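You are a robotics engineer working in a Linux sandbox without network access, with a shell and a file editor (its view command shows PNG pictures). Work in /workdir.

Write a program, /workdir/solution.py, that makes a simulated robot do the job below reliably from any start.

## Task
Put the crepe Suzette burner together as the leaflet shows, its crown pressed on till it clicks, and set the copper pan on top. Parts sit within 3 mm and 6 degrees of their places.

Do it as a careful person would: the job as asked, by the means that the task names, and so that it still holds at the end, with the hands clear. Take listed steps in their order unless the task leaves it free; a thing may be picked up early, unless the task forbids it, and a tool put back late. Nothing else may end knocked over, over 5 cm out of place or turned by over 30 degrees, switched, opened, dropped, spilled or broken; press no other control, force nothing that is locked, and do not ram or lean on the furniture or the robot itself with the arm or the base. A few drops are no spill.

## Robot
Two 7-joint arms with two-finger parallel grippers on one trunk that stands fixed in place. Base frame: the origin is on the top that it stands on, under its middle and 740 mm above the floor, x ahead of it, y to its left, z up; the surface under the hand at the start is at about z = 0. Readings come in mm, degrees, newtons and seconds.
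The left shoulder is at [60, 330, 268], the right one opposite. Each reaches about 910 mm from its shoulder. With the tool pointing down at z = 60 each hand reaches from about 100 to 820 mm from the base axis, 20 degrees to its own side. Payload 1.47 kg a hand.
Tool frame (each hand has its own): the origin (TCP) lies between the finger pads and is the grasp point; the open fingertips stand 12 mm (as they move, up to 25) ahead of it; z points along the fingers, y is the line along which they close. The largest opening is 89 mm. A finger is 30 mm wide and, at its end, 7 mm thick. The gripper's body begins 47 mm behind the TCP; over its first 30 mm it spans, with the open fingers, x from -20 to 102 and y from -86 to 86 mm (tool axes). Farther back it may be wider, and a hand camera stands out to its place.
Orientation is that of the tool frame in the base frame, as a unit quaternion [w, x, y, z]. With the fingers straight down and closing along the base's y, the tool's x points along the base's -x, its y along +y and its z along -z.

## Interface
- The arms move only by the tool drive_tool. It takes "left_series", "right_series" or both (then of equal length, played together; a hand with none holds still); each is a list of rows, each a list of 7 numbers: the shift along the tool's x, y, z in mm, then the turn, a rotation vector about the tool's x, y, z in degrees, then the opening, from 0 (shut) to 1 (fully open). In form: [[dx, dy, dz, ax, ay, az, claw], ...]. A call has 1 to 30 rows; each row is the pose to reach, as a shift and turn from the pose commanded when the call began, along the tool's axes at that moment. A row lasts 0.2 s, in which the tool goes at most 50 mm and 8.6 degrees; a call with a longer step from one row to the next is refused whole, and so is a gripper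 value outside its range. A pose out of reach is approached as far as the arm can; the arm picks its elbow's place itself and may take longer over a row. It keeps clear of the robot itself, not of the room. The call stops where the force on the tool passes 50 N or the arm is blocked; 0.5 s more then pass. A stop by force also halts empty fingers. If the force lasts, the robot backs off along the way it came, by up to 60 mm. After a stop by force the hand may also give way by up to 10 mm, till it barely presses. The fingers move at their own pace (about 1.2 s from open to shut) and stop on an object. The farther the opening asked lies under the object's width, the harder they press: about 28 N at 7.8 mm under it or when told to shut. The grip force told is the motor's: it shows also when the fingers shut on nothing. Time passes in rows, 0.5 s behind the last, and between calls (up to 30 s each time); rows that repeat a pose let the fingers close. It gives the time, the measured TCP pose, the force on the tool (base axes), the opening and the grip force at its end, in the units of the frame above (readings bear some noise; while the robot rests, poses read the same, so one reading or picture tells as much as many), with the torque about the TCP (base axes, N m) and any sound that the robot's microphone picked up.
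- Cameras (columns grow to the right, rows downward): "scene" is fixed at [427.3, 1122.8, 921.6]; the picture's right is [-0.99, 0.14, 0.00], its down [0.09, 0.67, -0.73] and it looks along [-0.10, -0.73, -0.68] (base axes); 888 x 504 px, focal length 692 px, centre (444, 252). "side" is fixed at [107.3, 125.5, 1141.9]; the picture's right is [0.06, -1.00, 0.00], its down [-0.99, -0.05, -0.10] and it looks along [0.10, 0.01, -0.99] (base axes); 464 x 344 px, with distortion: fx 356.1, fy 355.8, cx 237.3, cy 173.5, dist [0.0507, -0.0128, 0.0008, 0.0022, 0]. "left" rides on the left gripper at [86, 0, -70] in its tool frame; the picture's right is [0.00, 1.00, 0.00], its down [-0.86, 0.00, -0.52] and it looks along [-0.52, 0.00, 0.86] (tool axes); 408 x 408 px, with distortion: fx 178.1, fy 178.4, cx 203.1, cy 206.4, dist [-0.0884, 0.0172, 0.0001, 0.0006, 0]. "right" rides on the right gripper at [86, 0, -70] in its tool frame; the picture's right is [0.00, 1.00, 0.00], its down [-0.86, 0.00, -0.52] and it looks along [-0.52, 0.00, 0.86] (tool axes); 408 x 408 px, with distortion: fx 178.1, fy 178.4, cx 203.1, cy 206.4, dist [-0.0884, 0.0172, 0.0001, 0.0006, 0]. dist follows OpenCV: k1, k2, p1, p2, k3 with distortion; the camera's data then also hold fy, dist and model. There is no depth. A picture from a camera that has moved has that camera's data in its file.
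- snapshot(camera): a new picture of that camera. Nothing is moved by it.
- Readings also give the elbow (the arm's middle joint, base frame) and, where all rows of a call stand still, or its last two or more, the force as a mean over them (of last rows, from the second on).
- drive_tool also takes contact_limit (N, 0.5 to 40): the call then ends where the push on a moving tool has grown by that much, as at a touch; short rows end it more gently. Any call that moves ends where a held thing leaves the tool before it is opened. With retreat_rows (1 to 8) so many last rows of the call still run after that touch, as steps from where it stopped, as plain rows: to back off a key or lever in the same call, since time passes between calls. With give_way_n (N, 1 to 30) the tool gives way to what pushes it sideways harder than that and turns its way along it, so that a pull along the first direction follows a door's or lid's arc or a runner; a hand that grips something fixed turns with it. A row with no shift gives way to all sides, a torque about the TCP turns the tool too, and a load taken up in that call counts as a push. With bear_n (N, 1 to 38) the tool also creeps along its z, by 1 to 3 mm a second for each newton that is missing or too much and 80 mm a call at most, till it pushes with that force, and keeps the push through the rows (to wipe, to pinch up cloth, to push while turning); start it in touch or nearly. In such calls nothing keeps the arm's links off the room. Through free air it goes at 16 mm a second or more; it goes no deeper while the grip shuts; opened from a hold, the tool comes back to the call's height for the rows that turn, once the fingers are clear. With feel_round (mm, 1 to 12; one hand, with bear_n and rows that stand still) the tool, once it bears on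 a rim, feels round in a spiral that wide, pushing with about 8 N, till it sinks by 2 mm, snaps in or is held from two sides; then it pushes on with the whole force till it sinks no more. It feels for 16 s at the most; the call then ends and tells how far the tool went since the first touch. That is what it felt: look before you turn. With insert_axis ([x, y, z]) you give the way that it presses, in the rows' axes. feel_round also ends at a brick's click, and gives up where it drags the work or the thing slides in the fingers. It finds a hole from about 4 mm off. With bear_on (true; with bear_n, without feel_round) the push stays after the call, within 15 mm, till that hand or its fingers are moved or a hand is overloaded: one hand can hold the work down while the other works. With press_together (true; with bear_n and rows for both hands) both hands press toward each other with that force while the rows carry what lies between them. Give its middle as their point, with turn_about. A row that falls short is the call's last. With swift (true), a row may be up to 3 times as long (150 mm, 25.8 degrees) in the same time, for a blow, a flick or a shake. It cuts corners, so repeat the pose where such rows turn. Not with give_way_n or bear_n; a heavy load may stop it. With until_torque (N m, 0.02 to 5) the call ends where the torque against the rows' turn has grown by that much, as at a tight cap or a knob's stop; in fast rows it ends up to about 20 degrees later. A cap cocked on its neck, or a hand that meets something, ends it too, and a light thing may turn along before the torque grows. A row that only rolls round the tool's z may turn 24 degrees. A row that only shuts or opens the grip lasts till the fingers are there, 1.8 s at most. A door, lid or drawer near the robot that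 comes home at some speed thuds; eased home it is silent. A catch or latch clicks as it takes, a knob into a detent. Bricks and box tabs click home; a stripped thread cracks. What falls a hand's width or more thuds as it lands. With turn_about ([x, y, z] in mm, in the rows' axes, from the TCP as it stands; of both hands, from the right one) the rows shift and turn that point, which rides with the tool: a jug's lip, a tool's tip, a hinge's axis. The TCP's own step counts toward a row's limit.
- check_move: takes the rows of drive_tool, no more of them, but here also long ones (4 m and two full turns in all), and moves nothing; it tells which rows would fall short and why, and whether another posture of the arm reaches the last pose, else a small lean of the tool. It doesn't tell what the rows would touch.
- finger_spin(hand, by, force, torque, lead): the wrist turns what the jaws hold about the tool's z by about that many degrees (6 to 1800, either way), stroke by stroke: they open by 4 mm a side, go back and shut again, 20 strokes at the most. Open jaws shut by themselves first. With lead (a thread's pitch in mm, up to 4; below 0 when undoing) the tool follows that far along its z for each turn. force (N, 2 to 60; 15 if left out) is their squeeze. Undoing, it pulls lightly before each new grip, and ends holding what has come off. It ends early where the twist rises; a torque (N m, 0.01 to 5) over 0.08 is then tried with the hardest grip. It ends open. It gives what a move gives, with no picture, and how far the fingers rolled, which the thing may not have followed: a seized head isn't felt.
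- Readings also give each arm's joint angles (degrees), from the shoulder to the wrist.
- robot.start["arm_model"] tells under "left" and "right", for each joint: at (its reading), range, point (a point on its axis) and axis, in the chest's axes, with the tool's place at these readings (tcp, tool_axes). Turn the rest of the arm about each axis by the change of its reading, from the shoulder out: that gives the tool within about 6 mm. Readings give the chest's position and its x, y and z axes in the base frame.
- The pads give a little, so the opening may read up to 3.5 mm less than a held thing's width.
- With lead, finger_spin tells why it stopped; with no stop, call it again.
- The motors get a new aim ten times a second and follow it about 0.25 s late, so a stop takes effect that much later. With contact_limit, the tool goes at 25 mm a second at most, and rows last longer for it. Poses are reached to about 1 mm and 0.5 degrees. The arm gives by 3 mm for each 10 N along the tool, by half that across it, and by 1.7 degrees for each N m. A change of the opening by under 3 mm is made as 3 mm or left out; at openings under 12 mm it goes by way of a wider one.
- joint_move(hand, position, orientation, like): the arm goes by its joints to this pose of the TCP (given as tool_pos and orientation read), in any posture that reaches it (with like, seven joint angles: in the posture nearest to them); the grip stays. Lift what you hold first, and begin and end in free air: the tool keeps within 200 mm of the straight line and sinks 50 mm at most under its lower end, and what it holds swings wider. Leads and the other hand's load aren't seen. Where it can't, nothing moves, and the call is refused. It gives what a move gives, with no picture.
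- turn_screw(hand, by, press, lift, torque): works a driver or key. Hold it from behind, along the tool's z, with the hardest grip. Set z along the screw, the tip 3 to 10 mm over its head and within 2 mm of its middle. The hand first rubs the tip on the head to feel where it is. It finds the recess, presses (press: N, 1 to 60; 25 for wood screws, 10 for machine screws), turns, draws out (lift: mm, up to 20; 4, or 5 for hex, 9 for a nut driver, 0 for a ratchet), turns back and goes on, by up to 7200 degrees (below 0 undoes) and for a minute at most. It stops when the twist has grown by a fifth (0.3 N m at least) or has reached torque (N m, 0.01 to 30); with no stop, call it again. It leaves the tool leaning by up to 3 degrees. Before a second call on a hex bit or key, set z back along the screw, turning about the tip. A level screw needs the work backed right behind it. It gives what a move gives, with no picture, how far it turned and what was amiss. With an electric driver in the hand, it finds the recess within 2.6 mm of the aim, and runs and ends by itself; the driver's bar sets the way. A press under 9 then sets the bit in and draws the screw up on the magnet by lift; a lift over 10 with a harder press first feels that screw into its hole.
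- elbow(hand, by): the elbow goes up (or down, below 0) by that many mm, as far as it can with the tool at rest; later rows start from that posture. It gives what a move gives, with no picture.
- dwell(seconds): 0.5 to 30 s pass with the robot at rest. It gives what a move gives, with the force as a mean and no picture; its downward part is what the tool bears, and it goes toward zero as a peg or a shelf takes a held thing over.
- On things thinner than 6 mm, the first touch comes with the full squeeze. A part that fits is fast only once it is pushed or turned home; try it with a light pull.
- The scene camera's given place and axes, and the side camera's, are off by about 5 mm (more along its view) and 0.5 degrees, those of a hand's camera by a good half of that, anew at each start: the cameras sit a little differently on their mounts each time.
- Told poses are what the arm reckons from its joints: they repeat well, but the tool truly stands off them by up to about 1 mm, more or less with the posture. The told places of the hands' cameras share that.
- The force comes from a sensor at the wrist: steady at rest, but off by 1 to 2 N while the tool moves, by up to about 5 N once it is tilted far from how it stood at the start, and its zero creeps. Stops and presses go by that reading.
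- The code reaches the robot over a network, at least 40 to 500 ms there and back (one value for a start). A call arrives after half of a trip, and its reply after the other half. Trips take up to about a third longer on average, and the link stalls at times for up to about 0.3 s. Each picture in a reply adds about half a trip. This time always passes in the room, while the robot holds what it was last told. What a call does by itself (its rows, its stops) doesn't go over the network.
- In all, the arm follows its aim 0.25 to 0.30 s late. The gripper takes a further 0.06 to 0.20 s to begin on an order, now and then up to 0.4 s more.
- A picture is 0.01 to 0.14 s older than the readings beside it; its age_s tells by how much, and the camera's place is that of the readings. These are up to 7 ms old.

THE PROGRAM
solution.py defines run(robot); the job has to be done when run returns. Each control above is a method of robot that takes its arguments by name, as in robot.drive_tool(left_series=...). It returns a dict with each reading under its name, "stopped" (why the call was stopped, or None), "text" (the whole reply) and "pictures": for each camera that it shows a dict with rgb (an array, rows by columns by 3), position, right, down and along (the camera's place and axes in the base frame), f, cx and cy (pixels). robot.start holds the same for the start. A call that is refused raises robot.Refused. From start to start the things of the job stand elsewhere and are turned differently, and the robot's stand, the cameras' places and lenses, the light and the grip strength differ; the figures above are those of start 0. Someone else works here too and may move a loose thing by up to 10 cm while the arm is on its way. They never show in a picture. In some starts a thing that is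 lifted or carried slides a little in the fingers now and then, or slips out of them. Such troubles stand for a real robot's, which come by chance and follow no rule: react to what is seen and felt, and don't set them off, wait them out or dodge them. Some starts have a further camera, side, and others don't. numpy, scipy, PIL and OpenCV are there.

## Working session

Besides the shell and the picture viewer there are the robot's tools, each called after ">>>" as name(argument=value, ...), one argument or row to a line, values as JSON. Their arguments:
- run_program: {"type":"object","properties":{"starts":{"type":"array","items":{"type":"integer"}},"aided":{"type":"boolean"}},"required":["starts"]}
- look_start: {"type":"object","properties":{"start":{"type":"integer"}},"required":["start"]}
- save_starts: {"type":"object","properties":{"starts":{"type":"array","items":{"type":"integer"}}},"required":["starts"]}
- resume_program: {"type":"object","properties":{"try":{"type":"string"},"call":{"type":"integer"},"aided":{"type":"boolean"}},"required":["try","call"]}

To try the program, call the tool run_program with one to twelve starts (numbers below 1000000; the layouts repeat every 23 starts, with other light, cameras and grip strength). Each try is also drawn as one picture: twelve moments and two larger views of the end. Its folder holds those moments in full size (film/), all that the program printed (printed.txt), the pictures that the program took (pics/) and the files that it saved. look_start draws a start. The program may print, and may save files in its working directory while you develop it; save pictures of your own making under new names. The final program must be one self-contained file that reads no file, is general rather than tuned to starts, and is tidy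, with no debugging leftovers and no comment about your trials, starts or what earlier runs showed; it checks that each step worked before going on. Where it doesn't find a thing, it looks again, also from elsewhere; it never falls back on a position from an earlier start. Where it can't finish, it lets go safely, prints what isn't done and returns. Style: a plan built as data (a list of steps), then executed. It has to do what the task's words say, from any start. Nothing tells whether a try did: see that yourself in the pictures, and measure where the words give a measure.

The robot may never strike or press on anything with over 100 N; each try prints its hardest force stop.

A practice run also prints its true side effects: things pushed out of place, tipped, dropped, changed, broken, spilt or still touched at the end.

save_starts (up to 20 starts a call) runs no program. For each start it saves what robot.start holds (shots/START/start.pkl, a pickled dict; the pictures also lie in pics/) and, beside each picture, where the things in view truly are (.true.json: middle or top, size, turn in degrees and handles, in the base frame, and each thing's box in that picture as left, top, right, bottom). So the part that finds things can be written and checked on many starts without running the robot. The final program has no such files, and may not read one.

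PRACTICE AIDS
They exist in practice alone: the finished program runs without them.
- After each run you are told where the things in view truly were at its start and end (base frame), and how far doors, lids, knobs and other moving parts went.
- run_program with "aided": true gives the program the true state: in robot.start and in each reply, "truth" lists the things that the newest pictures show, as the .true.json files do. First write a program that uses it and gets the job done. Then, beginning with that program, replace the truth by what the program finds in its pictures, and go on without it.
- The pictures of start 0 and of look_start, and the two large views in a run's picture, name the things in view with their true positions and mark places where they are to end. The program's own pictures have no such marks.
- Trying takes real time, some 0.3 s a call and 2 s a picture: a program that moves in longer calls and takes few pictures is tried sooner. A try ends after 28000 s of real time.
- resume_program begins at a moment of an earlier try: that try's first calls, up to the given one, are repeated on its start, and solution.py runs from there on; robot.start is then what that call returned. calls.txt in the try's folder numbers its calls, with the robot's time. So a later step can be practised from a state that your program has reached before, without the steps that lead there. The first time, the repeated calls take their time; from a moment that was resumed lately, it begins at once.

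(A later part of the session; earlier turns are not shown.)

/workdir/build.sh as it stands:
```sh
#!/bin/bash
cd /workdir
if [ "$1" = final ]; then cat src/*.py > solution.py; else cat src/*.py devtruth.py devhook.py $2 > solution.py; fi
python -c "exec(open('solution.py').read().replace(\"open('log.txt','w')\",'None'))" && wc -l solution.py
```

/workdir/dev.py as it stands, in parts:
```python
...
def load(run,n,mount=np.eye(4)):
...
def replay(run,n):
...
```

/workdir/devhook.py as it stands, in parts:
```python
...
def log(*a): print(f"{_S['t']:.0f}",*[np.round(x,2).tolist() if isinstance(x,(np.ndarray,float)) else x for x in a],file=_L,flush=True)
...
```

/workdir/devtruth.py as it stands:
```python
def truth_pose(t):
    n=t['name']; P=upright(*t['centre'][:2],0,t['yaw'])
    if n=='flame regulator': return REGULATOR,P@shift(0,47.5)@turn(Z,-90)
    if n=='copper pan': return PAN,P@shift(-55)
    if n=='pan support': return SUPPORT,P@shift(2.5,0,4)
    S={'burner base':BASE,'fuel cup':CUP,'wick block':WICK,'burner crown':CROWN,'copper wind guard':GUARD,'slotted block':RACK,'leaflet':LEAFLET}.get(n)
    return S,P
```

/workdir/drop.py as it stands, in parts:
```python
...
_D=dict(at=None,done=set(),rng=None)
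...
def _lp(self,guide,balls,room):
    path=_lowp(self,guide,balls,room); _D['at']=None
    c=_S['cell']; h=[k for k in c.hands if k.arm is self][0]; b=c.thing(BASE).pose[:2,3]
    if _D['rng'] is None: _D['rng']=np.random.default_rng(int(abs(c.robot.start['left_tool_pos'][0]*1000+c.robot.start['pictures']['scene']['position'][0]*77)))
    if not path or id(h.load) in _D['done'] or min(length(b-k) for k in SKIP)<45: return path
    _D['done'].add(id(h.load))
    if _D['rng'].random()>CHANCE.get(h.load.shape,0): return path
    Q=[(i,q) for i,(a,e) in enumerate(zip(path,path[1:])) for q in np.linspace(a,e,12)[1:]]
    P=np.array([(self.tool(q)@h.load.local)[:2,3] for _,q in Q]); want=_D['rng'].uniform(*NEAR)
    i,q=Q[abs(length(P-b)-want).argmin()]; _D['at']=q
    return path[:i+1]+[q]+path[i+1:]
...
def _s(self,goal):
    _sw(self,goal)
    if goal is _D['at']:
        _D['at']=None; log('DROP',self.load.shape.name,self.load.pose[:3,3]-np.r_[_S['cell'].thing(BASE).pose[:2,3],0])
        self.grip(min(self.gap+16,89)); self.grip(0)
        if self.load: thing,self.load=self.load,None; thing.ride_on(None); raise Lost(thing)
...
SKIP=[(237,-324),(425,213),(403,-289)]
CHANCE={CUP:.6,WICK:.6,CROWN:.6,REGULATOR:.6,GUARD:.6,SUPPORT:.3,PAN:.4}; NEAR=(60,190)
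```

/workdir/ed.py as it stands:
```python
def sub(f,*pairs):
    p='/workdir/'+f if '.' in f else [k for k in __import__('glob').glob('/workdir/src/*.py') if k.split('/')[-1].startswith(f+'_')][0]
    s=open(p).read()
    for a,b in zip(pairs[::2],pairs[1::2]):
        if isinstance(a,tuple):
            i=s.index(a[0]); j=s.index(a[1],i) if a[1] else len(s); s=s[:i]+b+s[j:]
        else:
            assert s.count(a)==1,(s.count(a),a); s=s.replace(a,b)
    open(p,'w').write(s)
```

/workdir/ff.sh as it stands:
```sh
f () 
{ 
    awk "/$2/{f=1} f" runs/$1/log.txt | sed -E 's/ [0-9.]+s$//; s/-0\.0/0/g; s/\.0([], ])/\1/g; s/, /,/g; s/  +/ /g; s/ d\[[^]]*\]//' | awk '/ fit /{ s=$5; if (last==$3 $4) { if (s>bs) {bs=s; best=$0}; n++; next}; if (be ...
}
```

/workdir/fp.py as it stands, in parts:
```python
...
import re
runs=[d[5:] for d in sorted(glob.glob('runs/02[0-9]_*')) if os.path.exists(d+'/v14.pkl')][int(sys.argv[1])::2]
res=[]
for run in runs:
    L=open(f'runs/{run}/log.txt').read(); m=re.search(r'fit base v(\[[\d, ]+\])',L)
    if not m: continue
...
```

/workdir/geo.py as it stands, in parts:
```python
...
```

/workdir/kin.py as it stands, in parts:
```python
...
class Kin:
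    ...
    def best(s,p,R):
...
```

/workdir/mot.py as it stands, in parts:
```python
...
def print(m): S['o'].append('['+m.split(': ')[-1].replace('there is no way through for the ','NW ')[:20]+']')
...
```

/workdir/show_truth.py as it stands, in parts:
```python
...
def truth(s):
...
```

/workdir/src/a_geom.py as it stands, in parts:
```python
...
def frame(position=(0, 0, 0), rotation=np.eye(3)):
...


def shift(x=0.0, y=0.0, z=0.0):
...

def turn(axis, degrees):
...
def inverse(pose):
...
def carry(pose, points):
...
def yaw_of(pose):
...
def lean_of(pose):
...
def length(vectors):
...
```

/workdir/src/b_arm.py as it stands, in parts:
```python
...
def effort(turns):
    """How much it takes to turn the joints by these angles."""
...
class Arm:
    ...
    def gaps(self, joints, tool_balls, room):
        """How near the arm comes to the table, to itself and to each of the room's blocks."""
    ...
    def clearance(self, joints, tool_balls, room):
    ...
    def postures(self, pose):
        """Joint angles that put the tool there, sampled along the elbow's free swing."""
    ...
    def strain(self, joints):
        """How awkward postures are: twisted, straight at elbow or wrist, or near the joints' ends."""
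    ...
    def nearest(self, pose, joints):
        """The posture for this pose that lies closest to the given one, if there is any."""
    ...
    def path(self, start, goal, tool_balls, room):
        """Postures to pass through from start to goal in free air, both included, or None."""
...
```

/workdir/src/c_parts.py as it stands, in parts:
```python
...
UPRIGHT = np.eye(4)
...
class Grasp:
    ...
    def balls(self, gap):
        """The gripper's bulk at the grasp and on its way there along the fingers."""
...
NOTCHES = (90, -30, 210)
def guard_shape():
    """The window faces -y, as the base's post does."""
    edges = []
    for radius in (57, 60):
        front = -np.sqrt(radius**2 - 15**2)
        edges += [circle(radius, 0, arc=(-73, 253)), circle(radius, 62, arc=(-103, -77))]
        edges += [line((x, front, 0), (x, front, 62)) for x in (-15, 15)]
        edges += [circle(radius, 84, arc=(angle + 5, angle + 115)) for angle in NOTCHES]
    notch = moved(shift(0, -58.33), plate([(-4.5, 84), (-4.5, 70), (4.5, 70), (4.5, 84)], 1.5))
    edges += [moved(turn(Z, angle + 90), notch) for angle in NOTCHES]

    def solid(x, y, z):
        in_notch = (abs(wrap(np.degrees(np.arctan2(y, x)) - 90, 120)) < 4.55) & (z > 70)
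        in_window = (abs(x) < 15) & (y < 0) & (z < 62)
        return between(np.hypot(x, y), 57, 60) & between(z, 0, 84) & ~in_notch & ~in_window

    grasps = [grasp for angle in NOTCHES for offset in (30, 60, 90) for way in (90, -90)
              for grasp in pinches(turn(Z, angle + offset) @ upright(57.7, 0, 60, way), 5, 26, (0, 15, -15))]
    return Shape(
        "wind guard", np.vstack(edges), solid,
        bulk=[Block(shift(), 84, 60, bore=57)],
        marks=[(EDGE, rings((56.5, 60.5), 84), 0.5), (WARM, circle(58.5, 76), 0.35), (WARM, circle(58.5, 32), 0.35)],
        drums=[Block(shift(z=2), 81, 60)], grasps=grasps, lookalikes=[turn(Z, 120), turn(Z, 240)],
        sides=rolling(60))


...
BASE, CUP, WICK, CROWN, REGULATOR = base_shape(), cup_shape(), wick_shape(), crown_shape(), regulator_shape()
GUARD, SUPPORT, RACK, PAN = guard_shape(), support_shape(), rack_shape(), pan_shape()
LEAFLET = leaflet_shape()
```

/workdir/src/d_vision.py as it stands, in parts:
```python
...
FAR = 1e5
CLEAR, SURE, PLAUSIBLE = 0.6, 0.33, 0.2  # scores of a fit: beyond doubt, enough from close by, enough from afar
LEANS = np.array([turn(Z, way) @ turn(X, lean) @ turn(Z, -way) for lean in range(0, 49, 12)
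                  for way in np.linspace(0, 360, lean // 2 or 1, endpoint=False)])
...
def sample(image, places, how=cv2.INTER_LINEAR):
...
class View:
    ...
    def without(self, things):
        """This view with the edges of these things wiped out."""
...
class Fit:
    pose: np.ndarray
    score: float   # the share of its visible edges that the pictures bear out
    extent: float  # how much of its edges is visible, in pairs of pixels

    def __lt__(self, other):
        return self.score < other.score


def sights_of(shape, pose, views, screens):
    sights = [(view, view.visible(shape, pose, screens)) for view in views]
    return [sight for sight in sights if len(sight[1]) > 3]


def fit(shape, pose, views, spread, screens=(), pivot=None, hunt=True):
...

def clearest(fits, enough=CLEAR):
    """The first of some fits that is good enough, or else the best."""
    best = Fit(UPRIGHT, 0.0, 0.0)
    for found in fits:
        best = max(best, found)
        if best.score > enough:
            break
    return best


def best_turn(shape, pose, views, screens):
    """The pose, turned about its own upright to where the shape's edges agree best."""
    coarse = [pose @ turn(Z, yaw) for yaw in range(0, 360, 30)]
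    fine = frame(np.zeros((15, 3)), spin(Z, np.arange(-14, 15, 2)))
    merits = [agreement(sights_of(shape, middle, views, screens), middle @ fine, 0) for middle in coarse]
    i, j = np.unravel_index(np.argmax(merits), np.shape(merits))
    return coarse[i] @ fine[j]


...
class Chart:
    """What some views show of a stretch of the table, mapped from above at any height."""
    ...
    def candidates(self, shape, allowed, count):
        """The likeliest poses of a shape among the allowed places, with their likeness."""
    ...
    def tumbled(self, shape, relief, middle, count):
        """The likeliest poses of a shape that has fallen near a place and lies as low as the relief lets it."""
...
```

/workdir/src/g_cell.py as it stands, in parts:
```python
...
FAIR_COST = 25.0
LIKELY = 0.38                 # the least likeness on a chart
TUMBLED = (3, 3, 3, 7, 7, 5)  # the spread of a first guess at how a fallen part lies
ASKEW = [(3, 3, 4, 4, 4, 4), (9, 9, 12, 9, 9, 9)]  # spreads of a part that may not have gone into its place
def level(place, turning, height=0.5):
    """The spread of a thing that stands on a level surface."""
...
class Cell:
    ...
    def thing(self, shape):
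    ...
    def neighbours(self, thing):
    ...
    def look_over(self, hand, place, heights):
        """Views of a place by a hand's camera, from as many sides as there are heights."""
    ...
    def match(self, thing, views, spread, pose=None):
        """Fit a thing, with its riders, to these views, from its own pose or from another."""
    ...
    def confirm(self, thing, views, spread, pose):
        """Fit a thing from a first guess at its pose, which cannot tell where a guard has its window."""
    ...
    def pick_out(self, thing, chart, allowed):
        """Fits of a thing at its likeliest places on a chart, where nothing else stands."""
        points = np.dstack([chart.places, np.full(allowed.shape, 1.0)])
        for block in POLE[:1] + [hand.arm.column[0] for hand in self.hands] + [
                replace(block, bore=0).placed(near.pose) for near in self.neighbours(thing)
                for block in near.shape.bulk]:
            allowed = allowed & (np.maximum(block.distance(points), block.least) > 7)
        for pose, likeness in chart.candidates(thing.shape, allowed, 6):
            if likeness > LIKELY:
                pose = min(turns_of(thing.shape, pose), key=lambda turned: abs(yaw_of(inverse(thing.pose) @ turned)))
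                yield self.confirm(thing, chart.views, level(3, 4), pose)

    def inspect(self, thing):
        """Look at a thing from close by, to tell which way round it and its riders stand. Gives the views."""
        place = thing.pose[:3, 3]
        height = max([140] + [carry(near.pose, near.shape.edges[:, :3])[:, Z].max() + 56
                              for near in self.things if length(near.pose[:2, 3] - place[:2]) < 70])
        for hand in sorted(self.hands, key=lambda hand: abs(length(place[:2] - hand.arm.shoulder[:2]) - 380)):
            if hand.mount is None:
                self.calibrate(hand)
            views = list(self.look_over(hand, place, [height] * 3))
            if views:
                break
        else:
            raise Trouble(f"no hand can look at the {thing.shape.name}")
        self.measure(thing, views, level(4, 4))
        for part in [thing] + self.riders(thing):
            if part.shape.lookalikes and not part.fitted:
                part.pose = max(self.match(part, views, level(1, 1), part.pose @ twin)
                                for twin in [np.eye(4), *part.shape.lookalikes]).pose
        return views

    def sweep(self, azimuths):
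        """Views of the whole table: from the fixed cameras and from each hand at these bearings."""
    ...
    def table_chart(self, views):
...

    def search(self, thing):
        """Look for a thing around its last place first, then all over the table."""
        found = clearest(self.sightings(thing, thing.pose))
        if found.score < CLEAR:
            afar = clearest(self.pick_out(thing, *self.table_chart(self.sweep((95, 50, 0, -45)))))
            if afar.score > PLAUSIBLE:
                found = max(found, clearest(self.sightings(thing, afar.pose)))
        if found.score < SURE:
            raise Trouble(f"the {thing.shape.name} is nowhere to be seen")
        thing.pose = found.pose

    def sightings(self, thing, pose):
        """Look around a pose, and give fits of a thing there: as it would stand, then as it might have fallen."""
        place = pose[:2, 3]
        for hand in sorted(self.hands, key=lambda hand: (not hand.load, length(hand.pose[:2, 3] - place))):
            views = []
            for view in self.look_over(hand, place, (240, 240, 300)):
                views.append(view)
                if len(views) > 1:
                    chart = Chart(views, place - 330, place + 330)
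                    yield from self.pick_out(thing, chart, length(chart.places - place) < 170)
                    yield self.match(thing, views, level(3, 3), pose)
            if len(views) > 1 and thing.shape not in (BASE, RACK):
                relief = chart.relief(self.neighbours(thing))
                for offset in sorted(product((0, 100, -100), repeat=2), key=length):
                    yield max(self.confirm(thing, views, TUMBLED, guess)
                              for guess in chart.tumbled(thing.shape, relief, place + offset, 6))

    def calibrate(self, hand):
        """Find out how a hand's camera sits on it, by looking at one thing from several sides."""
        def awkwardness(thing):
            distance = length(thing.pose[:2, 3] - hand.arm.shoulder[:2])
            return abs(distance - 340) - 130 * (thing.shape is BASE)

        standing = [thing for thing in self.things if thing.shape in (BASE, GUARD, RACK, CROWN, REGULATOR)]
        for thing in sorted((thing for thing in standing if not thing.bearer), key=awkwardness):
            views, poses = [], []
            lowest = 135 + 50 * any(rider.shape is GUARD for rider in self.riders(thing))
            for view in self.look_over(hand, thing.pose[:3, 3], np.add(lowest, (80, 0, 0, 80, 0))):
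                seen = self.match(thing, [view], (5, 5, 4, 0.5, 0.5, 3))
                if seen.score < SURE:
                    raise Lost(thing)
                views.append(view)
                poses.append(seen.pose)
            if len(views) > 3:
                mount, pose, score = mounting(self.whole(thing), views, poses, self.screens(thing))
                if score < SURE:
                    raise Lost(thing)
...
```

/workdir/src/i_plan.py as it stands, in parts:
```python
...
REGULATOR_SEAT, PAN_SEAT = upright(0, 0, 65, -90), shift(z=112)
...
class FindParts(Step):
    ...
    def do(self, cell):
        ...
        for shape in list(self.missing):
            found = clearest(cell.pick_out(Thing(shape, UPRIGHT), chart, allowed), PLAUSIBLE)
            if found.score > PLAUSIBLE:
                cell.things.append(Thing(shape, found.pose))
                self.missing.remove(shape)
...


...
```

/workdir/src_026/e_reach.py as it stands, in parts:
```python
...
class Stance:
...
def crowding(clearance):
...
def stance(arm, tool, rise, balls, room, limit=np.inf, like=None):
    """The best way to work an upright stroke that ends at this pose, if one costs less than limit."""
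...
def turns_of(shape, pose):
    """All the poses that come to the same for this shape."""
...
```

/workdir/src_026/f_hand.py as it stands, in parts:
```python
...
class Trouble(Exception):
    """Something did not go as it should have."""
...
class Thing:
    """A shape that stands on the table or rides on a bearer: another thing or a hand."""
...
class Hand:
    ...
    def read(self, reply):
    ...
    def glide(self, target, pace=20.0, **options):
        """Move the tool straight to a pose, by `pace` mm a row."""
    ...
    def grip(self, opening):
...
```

```bash
cd /workdir; python - <<'E'
from ed import sub
sub('d',('        ways = [turn(Z, yaw) @ side for side in shape.sides for yaw in range(0, 360, 12)]','            poses.append(frame(np.c_'),
'''        ways = [(turn(Z, yaw) @ side, LEANS if index < 2 else LEANS[:1])
                for index, side in enumerate(shape.sides) for yaw in range(0, 360, 12)]
        ways += [(turn(Z, yaw), LEANS) for yaw in range(0, 360 if shape.period and shape is not GUARD else 1, 8)]
        poses, merits = [], []
        for way, leans in ways:
            leaning = leans @ frame(rotation=way[:3, :3]) @ shift(*-points.mean(0))
            lifts = np.array([
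                (sample(relief, (places[:, None] + below[:, :2] - self.places[0, 0]) / self.cell, cv2.INTER_NEAREST)
                 - below[:, Z]).max(1) for below in (carry(lean, points) for lean in leaning)])
            lean, place = np.nonzero((lifts < lifts.min(0) + 4) | (lifts == lifts[0]))
''')
E
sed -i 's/^    O=.*/    O=((0,0),(100,0))/' sg.py; OMP_NUM_THREADS=1 OPENBLAS_NUM_THREADS=1 python sg.py
```

```text
026_start30 (113, 114, 115) [485.0, 206.0, 26.0] -74.0 66
(0, 0) 20s 1s | s0.63/0.61 e279 d5 t58 | s0.18/0.19 e336 d26 t57 | s0.16/0.17 e319 d22 t49 | s0.46/0.40 e266 d10 t4 | s0.17/0.18 e344 d31 t55 | s0.18/0.14 e256 d34 t88 max 0.63
(100, 0) 18s 1s max 0.32
026_start33 (112, 113, 114) [328.0, 378.0, 41.0] -87.0 0
(0, 0) 18s 1s | s0.67/0.72 e309 d1 t2 | s0.46/0.47 e296 d12 t7 | s0.17/0.18 e318 d43 t58 | s0.31/0.31 e359 d10 t60 | s0.26/0.31 e350 d8 t54 | s0.41/0.41 e338 d14 t25 max 0.67
(100, 0) 21s 1s max 0.30
025_start17 (22, 23) [297.0, 209.0, 26.0] 90.0 24
(0, 0) 13s 1s | s0.72/0.80 e331 d1 t24 | s0.71/0.80 e330 d1 t24 | s0.46/0.52 e338 d9 t7 | s0.39/0.42 e339 d7 t12 | s0.34/0.30 e195 d6 t86 | s0.70/0.79 e331 d1 t24 max 0.72
(100, 0) 12s 1s max 0.44
025_start4 (76, 77, 78) [189.0, -302.0, 53.0] -115.0 40
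(0, 0) 19s 2s | s0.48/0.80 e915 d1 t40 | s0.47/0.80 e896 d1 t40 | s0.47/0.80 e907 d1 t40 | s0.28/0.80 e904 d5 t40 | s0.15/0.19 e745 d47 t70 | s0.12/0.17 e841 d38 t53 max 0.48
(100, 0) 10s 1s max 0.20
```

```bash
cd /workdir; python - <<'E'
import glob,re
out={}
for d in sorted(glob.glob('runs/02[0-6]_*')):
    try: L=open(d+'/log.txt').read().split('\n')
    except: continue
    on=False; best=None
    for l in L:
        if 'not where it was' in l:
            on=True; name=l.split('is not')[0].split()[-1]; best=None
        elif on and ('--- choice' in l or '=====' in l):
            on=False
            if best: out.setdefault(name,[]).append(f'{best[0]:.2f}/{best[1]}')
        elif on:
            m=re.search(r'fit (\w+) v\[(\d+), (\d+)(, \d+)?\] s([\d.]+) e(\d+).*err\[(\S+) (\S+)',l)
            if m and m[1]==name and abs(float(m[7]))<4 and abs(float(m[8]))<4:
                if best is None or (best[2]==m[2] and float(m[5])>best[0]): best=(float(m[5]),int(m[6]),m[2])
for k,v in out.items(): print(k,*v)
E
```

```text
block 0.81/159 0.88/174 0.72/186 0.81/211 0.76/191
crown 0.94/187 0.97/182 0.92/210 0.89/232 0.63/318
pan 0.84/894 0.77/931 0.83/944 0.89/712
cup 0.90/272 0.77/331 0.47/325 0.41/315 0.89/276 0.73/328 0.73/362 0.79/312
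regulator 0.79/1247 0.83/623 0.86/576 0.75/899
guard 0.72/1042 0.71/964 0.68/1348
support 0.43/169
```

```bash
cd /workdir; grep -n "PLAUSIBLE\|CLEAR\|clearest\|LIKELY" src/*.py | cut -c1-160; python - <<'E'
from ed import sub
sub('d',"CLEAR, SURE, PLAUSIBLE = 0.6, 0.33, 0.2  # scores of a fit: beyond doubt, enough from close by, enough from afar",
"SURE = 0.33               # the score of a fit that bears out a thing where it was expected\nCLEAR, FOUND = 0.58, 0.45  # merits of a fit in a search: beyond doubt, and enough if there is no better",
'''    score: float   # the share of its visible edges that the pictures bear out
    extent: float  # how much of its edges is visible, in pairs of pixels
''','''    score: float           # the share of its visible edges that the pictures bear out
    extent: float          # how much of its edges is visible, in pairs of pixels
    likeness: float = 0.0  # how much its place on a chart looked like it

    @property
    def merit(self):
        return self.score * self.extent / (self.extent + 25)

    @property
    def promise(self):
        return self.score + self.likeness
''',
('def clearest(','def best_turn'),'''def clearest(fits):
    """The first of some fits that is beyond doubt, or else the best."""
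    best = Fit(UPRIGHT, 0.0, 0.0)
    for found in fits:
        best = found if found.merit > best.merit else best
        if best.merit > CLEAR:
            break
    return best


''')
sub('g','LIKELY = 0.38                 # the least likeness on a chart\n','''PROMISING, LEAD = 0.6, 0.15   # from afar a fit is believed with this promise and this lead over the next
WINDOWS = sorted(product((0, 100, -100), repeat=2), key=length)  # where around its last place a part may have fallen
''',
'''        """Fits of a thing at its likeliest places on a chart, where nothing else stands."""''',
'''        """Fits of a thing at its likeliest places on a chart, where nothing else stands; the most promising first."""''',
('        for pose, likeness in chart.candidates(thing.shape, allowed, 6):','    def inspect'),
'''        leads = []
        for pose, likeness in chart.candidates(thing.shape, allowed, 6):
            pose = min(turns_of(thing.shape, pose), key=lambda turned: abs(yaw_of(inverse(thing.pose) @ turned)))
            leads.append(replace(self.confirm(thing, chart.views, level(3, 4), pose), likeness=likeness))
        return sorted(leads, key=lambda lead: -lead.promise)

''',
'''                part.pose = max(self.match(part, views, level(1, 1), part.pose @ twin)
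''','''                spread = level(1, 1) if lean_of(part.pose) < 5 else TUMBLED
                part.pose = max(self.match(part, views, spread, part.pose @ twin)
''',
('    def search(self, thing):','    def calibrate'),'''    def search(self, thing):
        """Look for a thing around its last place first, then all over the table."""
        def everywhere():
            yield from self.sightings(thing, thing.pose, WINDOWS)
            yield self.close_in(thing, self.pick_out(thing, *self.table_chart(self.sweep((95, 50, 0, -45)))))

        found = clearest(everywhere())
        if found.merit < FOUND:
            raise Trouble(f"the {thing.shape.name} is nowhere to be seen")
        thing.pose = found.pose

    def close_in(self, thing, leads):
        """The best fit of a thing from close by, at the places that promise most from afar."""
        return clearest(found for lead in leads[:3] for found in self.sightings(thing, lead.pose, WINDOWS[:1]))

    def sightings(self, thing, pose, windows):
        """Look around a pose, and give fits of a thing there: as it would stand, then as it might have fallen."""
        place, known = pose[:2, 3], self.neighbours(thing)
        for hand in sorted(self.hands, key=lambda hand: (not hand.load, length(hand.pose[:2, 3] - place))):
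            views = []
            for view in self.look_over(hand, place, (240, 240, 300)):
                views.append(view)
                if len(views) > 1:
                    chart = Chart(views, place - 330, place + 330)
                    leads = self.pick_out(thing, chart, length(chart.places - place) < 170)
                    yield max(leads + [self.match(thing, views, level(3, 3), pose)], key=lambda lead: lead.merit)
            if len(views) > 1 and thing.shape not in (BASE, RACK):
                chart = Chart([view.without(known) for view in views], place - 330, place + 330)
                relief = chart.relief(known)
                for window in windows:
                    best = max(self.confirm(thing, chart.views, TUMBLED, guess)
                               for guess in chart.tumbled(thing.shape, relief, place + window, 12))
                    yield self.match(thing, views, level(1, 1), best.pose)

''')
sub('i',('            found = clearest(cell.pick_out(Thing','                cell.things.append(Thing(shape, found'),
'''            thing = Thing(shape, UPRIGHT)
            found, rival, *_ = leads = cell.pick_out(thing, chart, allowed)
            plain = found.promise > max(PROMISING, rival.promise + LEAD)
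            found = found if plain else cell.close_in(thing, leads)
            if plain or found.merit > FOUND:
''')
E
sed -n '/^class FindParts/,/^@dataclass/p' src/i_plan.py
cat > fp2.py <<'E'
exec(open('dev.py').read())
import re
runs=[d[5:] for d in sorted(glob.glob('runs/02[2-9]_*')) if os.path.exists(d+'/v14.pkl')][int(sys.argv[1])::2]
for run in runs:
    L=open(f'runs/{run}/log.txt').read(); m=re.search(r'fit base v(\[[\d, ]+\])',L)
    if not m: continue
    ns=eval(m[1]); R=[replay(run,n) for n in ns]; c=R[-1][0]; V=[v for _,v in R]
    s=int(run.split('start')[1]); T={S:P for t in truth(s%23) for S,P in [truth_pose(t)] if S}
    chart,allowed=c.table_chart(V); c.things=[Thing(LEAFLET,T[LEAFLET])]; o=[]
    for S in (BASE,PAN,GUARD,RACK):
        a,b,*_=c.pick_out(Thing(S,np.eye(4)),chart,allowed); c.things.append(Thing(S,a.pose))
        o.append(f"{a.promise:.2f}/{b.promise:.2f}"+('' if S not in T or length((a.pose-T[S])[:2,3])<14 else '!'))
    print(run,*o,flush=True)
E
export OMP_NUM_THREADS=1 OPENBLAS_NUM_THREADS=1; (python fp2.py 0 > o0.txt 2>&1 & python fp2.py 1 > o1.txt 2>&1; wait); cat o0.txt o1.txt
```

```text
src/d_vision.py:8:CLEAR, SURE, PLAUSIBLE = 0.6, 0.33, 0.2  # scores of a fit: beyond doubt, enough from close by, enough from afar
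src/d_vision.py:254:def clearest(fits, enough=CLEAR):
src/g_cell.py:13:LIKELY = 0.38                 # the least likeness on a chart
src/g_cell.py:254:            if likeness > LIKELY:
src/g_cell.py:319:        found = clearest(self.sightings(thing, thing.pose))
src/g_cell.py:320:        if found.score < CLEAR:
src/g_cell.py:321:            afar = clearest(self.pick_out(thing, *self.table_chart(self.sweep((95, 50, 0, -45)))))
src/g_cell.py:322:            if afar.score > PLAUSIBLE:
src/g_cell.py:323:                found = max(found, clearest(self.sightings(thing, afar.pose)))
src/i_plan.py:52:            found = clearest(cell.pick_out(Thing(shape, UPRIGHT), chart, allowed), PLAUSIBLE)
src/i_plan.py:53:            if found.score > PLAUSIBLE:
class FindParts(Step):
    title = "find the parts"

    def __init__(self):
        self.missing = [BASE, PAN, GUARD, RACK, CROWN, WICK, REGULATOR, CUP]
        self.bearings = cycle([(80, 15, -50), (110, 50, -20), (95, 30, -5)])
        self.views = []

    def do(self, cell):
        self.views += cell.sweep(next(self.bearings))
        chart, allowed = cell.table_chart(self.views)
        for shape in list(self.missing):
            thing = Thing(shape, UPRIGHT)
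            found, rival, *_ = leads = cell.pick_out(thing, chart, allowed)
            plain = found.promise > max(PROMISING, rival.promise + LEAD)
            found = found if plain else cell.close_in(thing, leads)
            if plain or found.merit > FOUND:
                cell.things.append(Thing(shape, found.pose))
                self.missing.remove(shape)
        if self.missing:
            raise Trouble(f"the {self.missing[0].name} is nowhere to be seen")
        self.views.clear()
        rack = cell.thing(RACK)
        cell.things += [Thing(SUPPORT, rack.pose @ slot @ shift(2.5), rack) for slot in SLOTS]


@dataclass
022_start1 1.17/0.89 1.03/0.76 1.08/0.82 1.05/0.56
022_start6 1.31/0.96 1.21/0.76 1.04/0.89 1.26/0.88
023_start10 1.28/0.85 1.31/0.73 1.19/0.73 1.26/0.78
023_start13 1.31/0.88 1.03/0.75 1.19/0.85 1.23/0.79
025_start15 1.20/0.88 1.12/0.78 1.32/0.83 1.24/0.87
025_start17 1.34/0.99 1.43/0.89 1.29/0.88 1.17/0.77
025_start20 1.30/0.87 1.26/0.82 1.17/0.80 1.24/0.77
025_start22 1.31/0.95 1.23/0.92 1.23/0.77 1.14/0.68
026_start25 1.21/0.86 1.16/0.86 1.28/0.80 0.95/0.86
026_start28 1.05/0.78 1.04/0.71 1.13/0.81 1.02/0.63
026_start32 1.31/0.94 1.12/0.80 1.29/0.89 1.17/0.69
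026_start34 1.16/0.90 1.29/1.04 1.13/0.75 1.16/0.96
022_start12 1.26/0.93 1.22/0.98 1.25/0.82 1.12/0.75
022_start9 1.36/0.85 1.22/0.73 1.29/0.98 1.13/0.70
023_start11 1.22/0.99 1.26/0.99 1.27/0.84 1.20/0.89
023_start18 1.24/0.94 1.13/0.79 1.14/0.89 1.21/0.73
025_start16 1.22/0.80 1.13/0.69 1.02/0.67 1.12/0.83
025_start19 1.20/0.87 0.90/0.74 1.23/0.80 1.17/0.92
025_start21 1.39/1.02 1.28/0.94 1.26/0.87 0.99/0.51
025_start4 1.04/0.82 1.05/0.84! 1.08/0.81 1.08/0.92
026_start27 1.22/0.81 1.12/0.80 1.10/0.76 1.14/0.93
026_start30 1.09/0.82 1.39/1.00 0.88/0.84 0.92/0.67
026_start33 1.27/0.90 1.04/0.78 1.27/0.83 1.14/0.74
026_start40 1.25/0.97 1.18/0.77 1.13/0.79 1.38/0.91
```

```bash
cd /workdir; grep -m3 "fit pan" runs/025_start4/log.txt | cut -c1-200; for r in $(grep -l "cannot reach the place" runs/02[3-6]*/log.txt); do echo $r; grep -B12 "cannot reach the place" $r | grep -v " fit \|plain" | cut -c1-130 | tail -22 | grep -v "drive\|joint"; done; grep -n "held z\|--- choice\|PRINT\|=====" runs/026_start25/log.txt | cut -c1-120 | sed -n '/regulator/,/window/p'
```

```text
27   fit pan v[5, 6, 7, 8, 9, 10, 11, 12] s0.41 e1231 d[-1.0, -0.7, -0.1, 0.0, 0.0, -2.0] err[-16.4 6.1 z-0.1/0.0 y0.0 t0.1/0] 1.0s
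runs/023_start18/log.txt
592   held z 29.31 off [-2.0, 0.6, 1.1, 0.7, 0.2, 0.1]
596   held z 4.55 off [-2.0, 0.7, 1.1, 0.8, 0.2, 0.2]
601 PRINT set pan support 1 in its notch: the right hand cannot reach the place
runs/026_start25/log.txt
277   held z 24.8 off [0.1, 0.3, -0.6, 0.6, 0.1, -0.3]
281   held z 0.25 off [0.1, 0.3, -0.6, 0.5, 0.1, -0.2]
285 PRINT lay the regulator on the crown: the left hand cannot reach the place
--
482   held z 4.15 off [-0.1, 0.5, -0.6, 0.9, 0.2, -0.3]
487 PRINT set pan support 2 in its notch: the left hand cannot reach the place
runs/026_start33/log.txt
467   held z 3.97 off [-0.7, 0.5, -0.5, 0.4, 0.2, -0.4]
471 PRINT set pan support 1 in its notch: the left hand cannot reach the place
288:248 ===== lay the regulator on the crown
289:248 --- choice left cost 9.25 grasp 4 tilt 30.0
306:265   held z 0.35 off [0.1, 0.2, -0.6, 0.5, 0.0, -0.3]
315:268   held z 28.62 off [0.1, 0.3, -0.6, 0.5, 0.1, -0.3]
324:272   held z 109.75 off [0.1, 0.3, -0.6, 0.5, 0.1, -0.3]
333:277   held z 24.8 off [0.1, 0.3, -0.6, 0.6, 0.1, -0.3]
342:281   held z 0.25 off [0.1, 0.3, -0.6, 0.5, 0.1, -0.2]
345:285 PRINT lay the regulator on the crown: the left hand cannot reach the place
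346:285 --- choice left cost 13.06 grasp 24 tilt 30.0
364:303   held z 0.65 off [-0.2, 0.0, -0.4, -0.3, -0.4, 0.0]
373:305   held z 28.9 off [-0.2, 0.2, -0.4, 0.1, -0.4, 0.2]
385:314   held z 114.86 off [-0.2, 0.2, -0.4, 0.2, -0.4, 0.2]
395:318   held z 91.73 off [-0.2, 0.3, -0.4, 0.2, -0.4, 0.1]
405:322   held z 64.5 off [-0.2, 0.2, -0.4, 0.2, -0.4, 0.4]
415:328 ===== see where the wind guard has its window
```

```bash
cd /workdir; sed -n 315,316p runs/026_start25/log.txt | cut -c1-100; grep -B8 "cannot reach the place" runs/026_start33/log.txt | grep -c . ; python - <<'E'
exec(open('dev.py').read())
import re
def why(run,t,shape,gi,seat,hover):
    L=open(f'runs/{run}/log.txt').read().split('\n')
    i=[k for k,l in enumerate(L) if 'cannot reach the place' in l and l.startswith(str(t))][0]
    j=max(k for k in range(i) if '--- choice' in L[k]); gi=int(re.search(r'grasp (\d+)',L[j])[1]); side=L[j].split()[3]
    hs=[k for k in range(j,i) if 'held z' in L[k]]; n=int(re.search(r'v\[(\d+)\]',L[hs[1]-2])[1])
    c,v=replay(run,n); h=[h for h in c.hands if h.name==side][0]; g=shape.grasps[gi]; part=h.load
    base=c.thing(BASE)
    for t_ in c.things:
        if t_.bearer is base: pass
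    place=base.pose@seat
    for nm,tool in (('nominal',place@g.tool),('actual',place@inverse(part.local))):
        room=c.room(h,close=True); balls=g.balls(g.release); arm=h.arm
        O=arm.postures(tool); cost=arm.strain(O)+effort(O-h.joints)/60+5*(O[:,5]*h.joints[5]<0); order=np.argsort(cost)[:120:3]
        cl=arm.clearance(O[order],balls,room); tot=cost[order]+crowding(cl); print(run,nm,len(O),'best',tot.min().round(1),'clear max',cl.max().round(1),O[order][tot.argmin()].round(), arm.gaps(O[order][cl.argmax()],balls,room).argmin(),len(room))
        s=stance(arm,tool,hover,balls,room,50,h.joints); print('  ',s and s.cost)
why('026_start25',285,REGULATOR,4,REGULATOR_SEAT,50)
why('026_start25',487,SUPPORT,4,turn(Z,NOTCHES[1])@shift(58.5,0,70),60)
why('026_start33',471,SUPPORT,4,turn(Z,NOTCHES[0])@shift(58.5,0,70),60)
why('023_start18',601,SUPPORT,4,turn(Z,NOTCHES[0])@shift(58.5,0,70),60)
E
```

```text
268   held z 28.62 off [0.1, 0.3, -0.6, 0.5, 0.1, -0.3]
272 joint l [210.5, 291.8, 141.0] F [1.0, -0.0, -1.0] gap 16.1 q [22, -43, 18, 167, -8, 78, 142] dq 
9
026_start25 nominal 114 best 1.6 clear max 63.9 [ 40.   7.   8. 133. -30.  61. 141.] 20 33
   2.9983994959151756
026_start25 actual 116 best 1.6 clear max 61.2 [ 43.   7.   5. 133. -30.  60. 141.] 20 33
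   None
026_start25 nominal 104 best 1.4 clear max 22.8 [ 23.   3.   0. 133.  -0.  44. 157.] 23 35
   1.4382708520225536
026_start25 actual 105 best 1.9 clear max 22.9 [ 40.   3. -16. 134.  -0.  43. 157.] 23 35
   None
026_start33 nominal 112 best 1.3 clear max 21.9 [  14.    1.    3.  135.    0.   44. -127.] 23 35
   1.321061303933245
026_start33 actual 113 best 1.5 clear max 19.6 [  25.    1.   -8.  135.   -0.   44. -126.] 23 35
   1.532186547444912
023_start18 nominal 122 best 2.4 clear max 45.6 [  -3.   11.   -2.  134.   35.   83. -157.] 23 35
   3.280908861178906
023_start18 actual 122 best 2.4 clear max 53.9 [  -5.   10.   -0.  135.   35.   82. -157.] 23 35
   None
```

```bash
cd /workdir; python - <<'E'
from ed import sub
sub('e',('    if costs.min() >= limit:','def best_stance'),'''    for best in np.argsort(costs)[:3]:
        stroke = upstroke(arm, tool, rise, options[order[best]]) if costs[best] < limit else None
        if stroke is not None:
            along = arm.strain(stroke) + crowding(arm.clearance(stroke, balls, room))
            cost = costs[best] + along.max() - along[0]
            return Stance(cost, tool, stroke[-1]) if cost < limit else None
    return None


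''','def stance(','''def upstroke(arm, tool, rise, joints):
    """The postures in which the tool goes straight up from a pose, if the arm can follow without a jump."""
    stroke = [joints]
    for height in np.linspace(0, rise, 4)[1:]:
        joints = arm.nearest(shift(z=height) @ tool, stroke[-1])
        if joints is None or abs(joints - stroke[-1]).max() > 28:
            return None
        stroke.append(joints)
    return np.array(stroke)


def stance(''')
sub('h','''        if put is None:
''','''        if put is None and length((place.pose - self.goal)[:3, 3]) < 10:
            put = self.put
        if put is None:
''')
E
sed -n '/^def stance/,/^def best_st/p' src/e_reach.py; . ./ff.sh; f 026_start40 'PRINT' | grep -v "joint\|drive\| fit " | cut -c1-150 | head -90
```

```text
def stance(arm, tool, rise, balls, room, limit=np.inf, like=None):
    """The best way to work an upright stroke that ends at this pose, if one costs less than limit."""
    options = arm.postures(tool)
    costs = arm.strain(options)
    if like is not None:
        wrist_flips = options[:, 5] * like[5] < 0
        costs = costs + effort(options - like) / 60 + 5 * wrist_flips
    order = np.argsort(costs)[:120:3]
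    order = order[costs[order] < limit]
    if not len(order):
        return None
    costs = costs[order] + crowding(arm.clearance(options[order], balls, room))
    for best in np.argsort(costs)[:3]:
        stroke = upstroke(arm, tool, rise, options[order[best]]) if costs[best] < limit else None
        if stroke is not None:
            along = arm.strain(stroke) + crowding(arm.clearance(stroke, balls, room))
            cost = costs[best] + along.max() - along[0]
            return Stance(cost, tool, stroke[-1]) if cost < limit else None
    return None


def best_stance(arm, tools, rise, balls, room, limit=np.inf, like=None):
230 PRINT set the crown over the stem: the burner crown is not where it was
245 --- choice left cost 2.42 grasp 0 tilt 0.0
266 held z 0.69 off [-2.1,-0.1,-0.8,-0.9,4,-0.3]
268 held z 27.66 off [-2.1,-0.2,-0.8,-1.5,4,-0.4]
277 held z 111.32 off [-2.1,-0.3,-0.8,-1.7,4,-0.4]
280 held z 86.58 off [-2.1,-0.3,-0.8,-1.7,4.1,-0.6]
285 held z 48.86 off [-2.1,-0.3,-0.8,-1.6,4,-0.7]
292 DONE crown [0.2,0.7,-1.8,0,0,0] err[-1.3 0.3 z49.0/50 y0 t0.1/0] snap
292 ===== press the crown on till it clicks
292 ===== make room for the handles
292 ===== lay the regulator on the crown
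292 --- choice right cost 3.69 grasp 3 tilt 30.0
318 held z 0.72 off [0.3,-0.1,-1.4,0,0.3,-0.3]
320 held z 28.42 off [0.3,0.2,-1.4,0.2,0.3,-0.4]
326 DROP flame regulator [22.71,68.04,83.03]
330 PRINT lay the regulator on the crown: the flame regulator is not where it was
346 --- choice right cost 5.46 grasp 1 tilt 15.0
380 held z 17.08 off [-0.9,0.4,-1,0.1,0,-0.5]
382 held z 45.38 off [-0.9,0.3,-1,0.3,0,-0.5]
389 held z 114.29 off [-0.9,0.3,-1,0.4,0,-0.4]
392 held z 91.8 off [-0.9,0.3,-1,0.4,0,-0.4]
397 held z 65.35 off [-0.9,0.3,-1,0.5,0.1,-0.5]
404 DONE regulator [-0.9,0.6,-0.4,0,0.1,0] err[-0.7 -0.5 z65.0/64 y0.1 t0.1/0] 
404 ===== see where the wind guard has its window
418 ===== set the wind guard over them
418 --- choice left cost 0.64 grasp 3 tilt 0.0
443 held z -0.87 off [-0.4,0.1,0.1,-0.7,-0.1,-0.4]
446 held z 27.43 off [-0.4,0.1,0.1,-0.8,-0.1,-0.4]
451 DROP wind guard [-95.93,-67.15,104.98]
455 PRINT set the wind guard over them: the wind guard is not where it was
506 --- choice right cost 0.55 grasp 15 tilt 0.0
535 held z 10.3 off [0.4,-0.2,-0.8,-0.8,-0.1,0.2]
538 held z 38.22 off [0.4,-0.2,-0.8,-0.8,-0.1,0.1]
546 held z 105.25 off [-1.1,0.1,5.9,-0.1,-0.6,-1.6]
550 held z 77.75 off [-1.1,0.1,5.9,-0.1,-0.6,-1.6]
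557 held z 17.05 off [-1.1,0.1,5.9,-0.2,-0.6,-1.6]
565 DONE guard [0.2,0.2,0.4,0.1,0,0.4] err[0.7 -0.3 z16.6/16 y0.1 t0.1/0] 
565 ===== see which way the pan supports face
590 ===== set pan support 1 in its notch
590 --- choice left cost 2.53 grasp 0 tilt 0.0
609 held z 2.07 off [0.3,0.2,0.6,0.3,0.2,-0.7]
611 held z 29.95 off [0.3,0.3,0.6,0.3,0.2,-0.7]
624 held z 127.41 off [-0.4,0.4,3.1,0.5,-0.1,-0.5]
627 held z 106.39 off [-0.4,0.3,3.1,0.4,-0.2,-0.6]
632 held z 68.34 off [-0.5,0.4,3.4,0.3,-1.7,-0.9]
639 DONE support [-2.2,-0.1,-0.2,0,0,0] err[-1.7 -1.9 z68.2/66 y1 t0.0/7] 
639 ===== set pan support 2 in its notch
639 --- choice left cost 4.37 grasp 7 tilt 0.0
655 held z 2.02 off [-1.5,0.1,0.6,-0.1,0.7,-0.2]
657 held z 30.16 off [-1.5,0.3,0.6,0,0.7,-0.5]
669 held z 128.39 off [-1.5,0.2,0.6,0,0.7,-0.5]
672 held z 106.19 off [-1.5,0.4,0.6,0,0.7,-0.8]
678 held z 67.78 off [-1.5,0.3,0.6,0,0.7,-0.6]
685 DONE support [1.8,0.6,-0.4,0.1,0.1,-0.2] err[-0.6 0.2 z68.9/70 y0.6 t0.0/0] 
685 ===== set pan support 3 in its notch
685 --- choice left cost 2.79 grasp 0 tilt 0.0
703 held z 2.35 off [-0.3,-0.1,0.4,0.1,0.7,-0.3]
705 held z 30.32 off [-0.3,0.2,0.4,0.3,0.7,-0.5]
716 DROP pan support [-15.52,78.79,133.31]
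720 PRINT set pan support 3 in its notch: the pan support is not where it was
744 --- choice left cost 11.81 grasp 38 tilt 55.0
762 held z 3.81 off [-0.9,0.4,-0.4,0.2,-0.1,-0.1]
764 held z 31.32 off [-0.9,0.4,-0.4,0.2,-0.1,-0.1]
776 held z 129.14 off [-0.9,0.4,-0.4,0.1,-0.1,0.1]
780 held z 106.3 off [-0.9,0.4,-0.4,0.1,-0.1,0]
786 held z 69.28 off [-0.9,0.3,-0.3,0.4,-0.1,0]
792 DONE support [-0.2,-0.2,-0.4,-0.1,-0.2,1.5] err[-2.4 0.8 z69.2/70 y1.4 t0.1/0] 
792 ===== set the pan on top
792 --- choice left cost 13.08 grasp 13 tilt 39.8
812 held z -1.37 off [-0.3,-1.3,0.5,-1,0.1,0.2]
814 held z 25.8 off [-0.3,-1.3,0.5,-0.8,0,0.2]
825 held z 154.45 off [3.8,-1,4.4,0.4,-1.9,3.3]
829 held z 126.65 off [3.8,-1.1,4.3,0.5,-1.9,3.3]
834 held z 111.66 off [3.8,-1.2,4.4,0,-1.9,3.3]
847 DONE pan [-0.1,-0.2,-0.1,0.1,0,0] err[-2.4 -1.4 z109.7/112 y1.7 t0.1/0] 
847 ===== take the hands away
854 PRINT The burner is put together and the pan is on top.
```

```bash
cd /workdir; cat > fin.py <<'E'
import pickle,glob,sys,re,numpy as np,os
for d in sorted(glob.glob('runs/'+sys.argv[1]+'*')):
    ns=sorted(int(re.search(r'v(\d+)',os.path.basename(f))[1]) for f in glob.glob(d+'/v*.pkl'))
    if not ns: continue
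    seq=[]
    for n in ns[len(ns)//2:]:
        T=pickle.load(open(f'{d}/v{n}.pkl','rb'))['truth'] or []
        b=[t for t in T if t['name']=='burner base']
        if not b: continue
        b=b[0]; row=[]
        for t in T:
            if t['name']=='pan support' and 85<t['centre'][2]<101 and np.hypot(*np.subtract(t['centre'],b['centre'])[:2])<70:
                v=np.subtract(t['centre'],b['centre'])[:2]; a=(np.degrees(np.arctan2(v[1],v[0]))-b['yaw'])%360
                row.append((round(a/30)*30,round(float(np.hypot(*v))),t['centre'][2],t['tilt']))
        seq.append(sorted(row))
    mx={}
    for r in seq:
        for a,rad,z,t in r: mx.setdefault(a,[]).append((t,rad))
    print(d[5:],*[f"{a}: max t{max(v)[0]} last t{v[-1][0]} r{v[-1][1]}" for a,v in mx.items()],sep=' | ')
E
python fin.py 02
```

```text
020_start1 | 90: max t1 last t0 r57 | 330: max t0 last t0 r55 | 210: max t5 last t2 r57
020_start3 | 90: max t1 last t0 r57 | 330: max t1 last t0 r56 | 210: max t1 last t0 r54
020_start5 | 90: max t1 last t0 r57 | 330: max t1 last t0 r55 | 210: max t1 last t0 r55
020_start7 | 90: max t0 last t0 r56 | 330: max t1 last t0 r56 | 210: max t0 last t0 r55
022_start1 | 90: max t1 last t0 r57 | 330: max t1 last t0 r55 | 210: max t0 last t0 r57
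022_start12 | 90: max t1 last t0 r56 | 330: max t0 last t0 r57 | 210: max t2 last t0 r56
022_start6 | 90: max t0 last t0 r55 | 330: max t1 last t0 r56 | 210: max t1 last t0 r56
022_start9 | 90: max t0 last t0 r57 | 330: max t2 last t0 r57 | 210: max t1 last t0 r56
023_start10 | 90: max t0 last t0 r56 | 330: max t3 last t0 r56 | 210: max t0 last t0 r56
023_start11 | 90: max t0 last t0 r56 | 330: max t1 last t0 r56 | 210: max t0 last t0 r55
023_start13 | 90: max t2 last t0 r56 | 330: max t1 last t0 r57 | 210: max t1 last t0 r55
023_start15
023_start16
023_start17
023_start18 | 90: max t20 last t0 r57 | 330: max t1 last t0 r56 | 210: max t1 last t0 r55
023_start19
023_start20
023_start21
023_start22
023_start4
025_start15 | 90: max t0 last t0 r56 | 330: max t1 last t0 r55 | 210: max t0 last t0 r56
025_start16 | 90: max t1 last t0 r57 | 330: max t1 last t0 r57 | 210: max t2 last t0 r56
025_start17
025_start19 | 90: max t1 last t0 r57 | 330: max t1 last t0 r55 | 210: max t0 last t0 r56
025_start20 | 90: max t1 last t0 r57 | 330: max t2 last t0 r55 | 210: max t0 last t0 r57
025_start21 | 90: max t1 last t0 r58 | 330: max t0 last t0 r56 | 210: max t0 last t0 r55
025_start22 | 90: max t1 last t0 r57 | 330: max t2 last t0 r56 | 210: max t1 last t0 r55
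025_start4
026_start25 | 90: max t0 last t0 r56 | 330: max t1 last t0 r58 | 210: max t1 last t0 r55
026_start27
026_start28 | 90: max t0 last t0 r57 | 330: max t1 last t0 r55 | 210: max t1 last t0 r57
026_start30 | 90: max t0 last t0 r55
026_start32 | 90: max t0 last t0 r57 | 330: max t2 last t0 r56 | 210: max t0 last t0 r55
026_start33 | 90: max t0 last t0 r57
026_start34
026_start40 | 90: max t8 last t0 r57 | 330: max t0 last t0 r57 | 210: max t0 last t0 r55
```

```bash
cd /workdir; python - <<'E'
from ed import sub
sub('c','5, 26, (0, 15, -15))]','5, 26, (0, 15, -15, 45, -45))]')
sub('drop.py',"want=_D['rng'].uniform(*NEAR)","d=length(P-b); want=_D['rng'].choice([_D['rng'].uniform(60,130),_D['rng'].uniform(60,d[0]),d[0]-_D['rng'].uniform(0,40)])",
"""        self.grip(min(""","""        if self.load.shape in TIP:
            p=self.load.pose[:3,3]; self.glide(shift(z=30)@self.pose); p=self.pose[:3,3]
            self.glide(frame(p)@turn(Z,yaw_of(self.pose))@turn(Y,_D['rng'].choice([-50,50]))@turn(Z,-yaw_of(self.pose))@frame(-p)@self.pose,contact_limit=8)
        self.grip(min(""",
('CHANCE={',None),'CHANCE={SUPPORT:.8}; TIP=[]\n')
E
awk 'length>120{print FILENAME": "FNR}' src/*.py; ./build.sh dev drop.py
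```

```text
src/c_parts.py: 263
2292 solution.py
```

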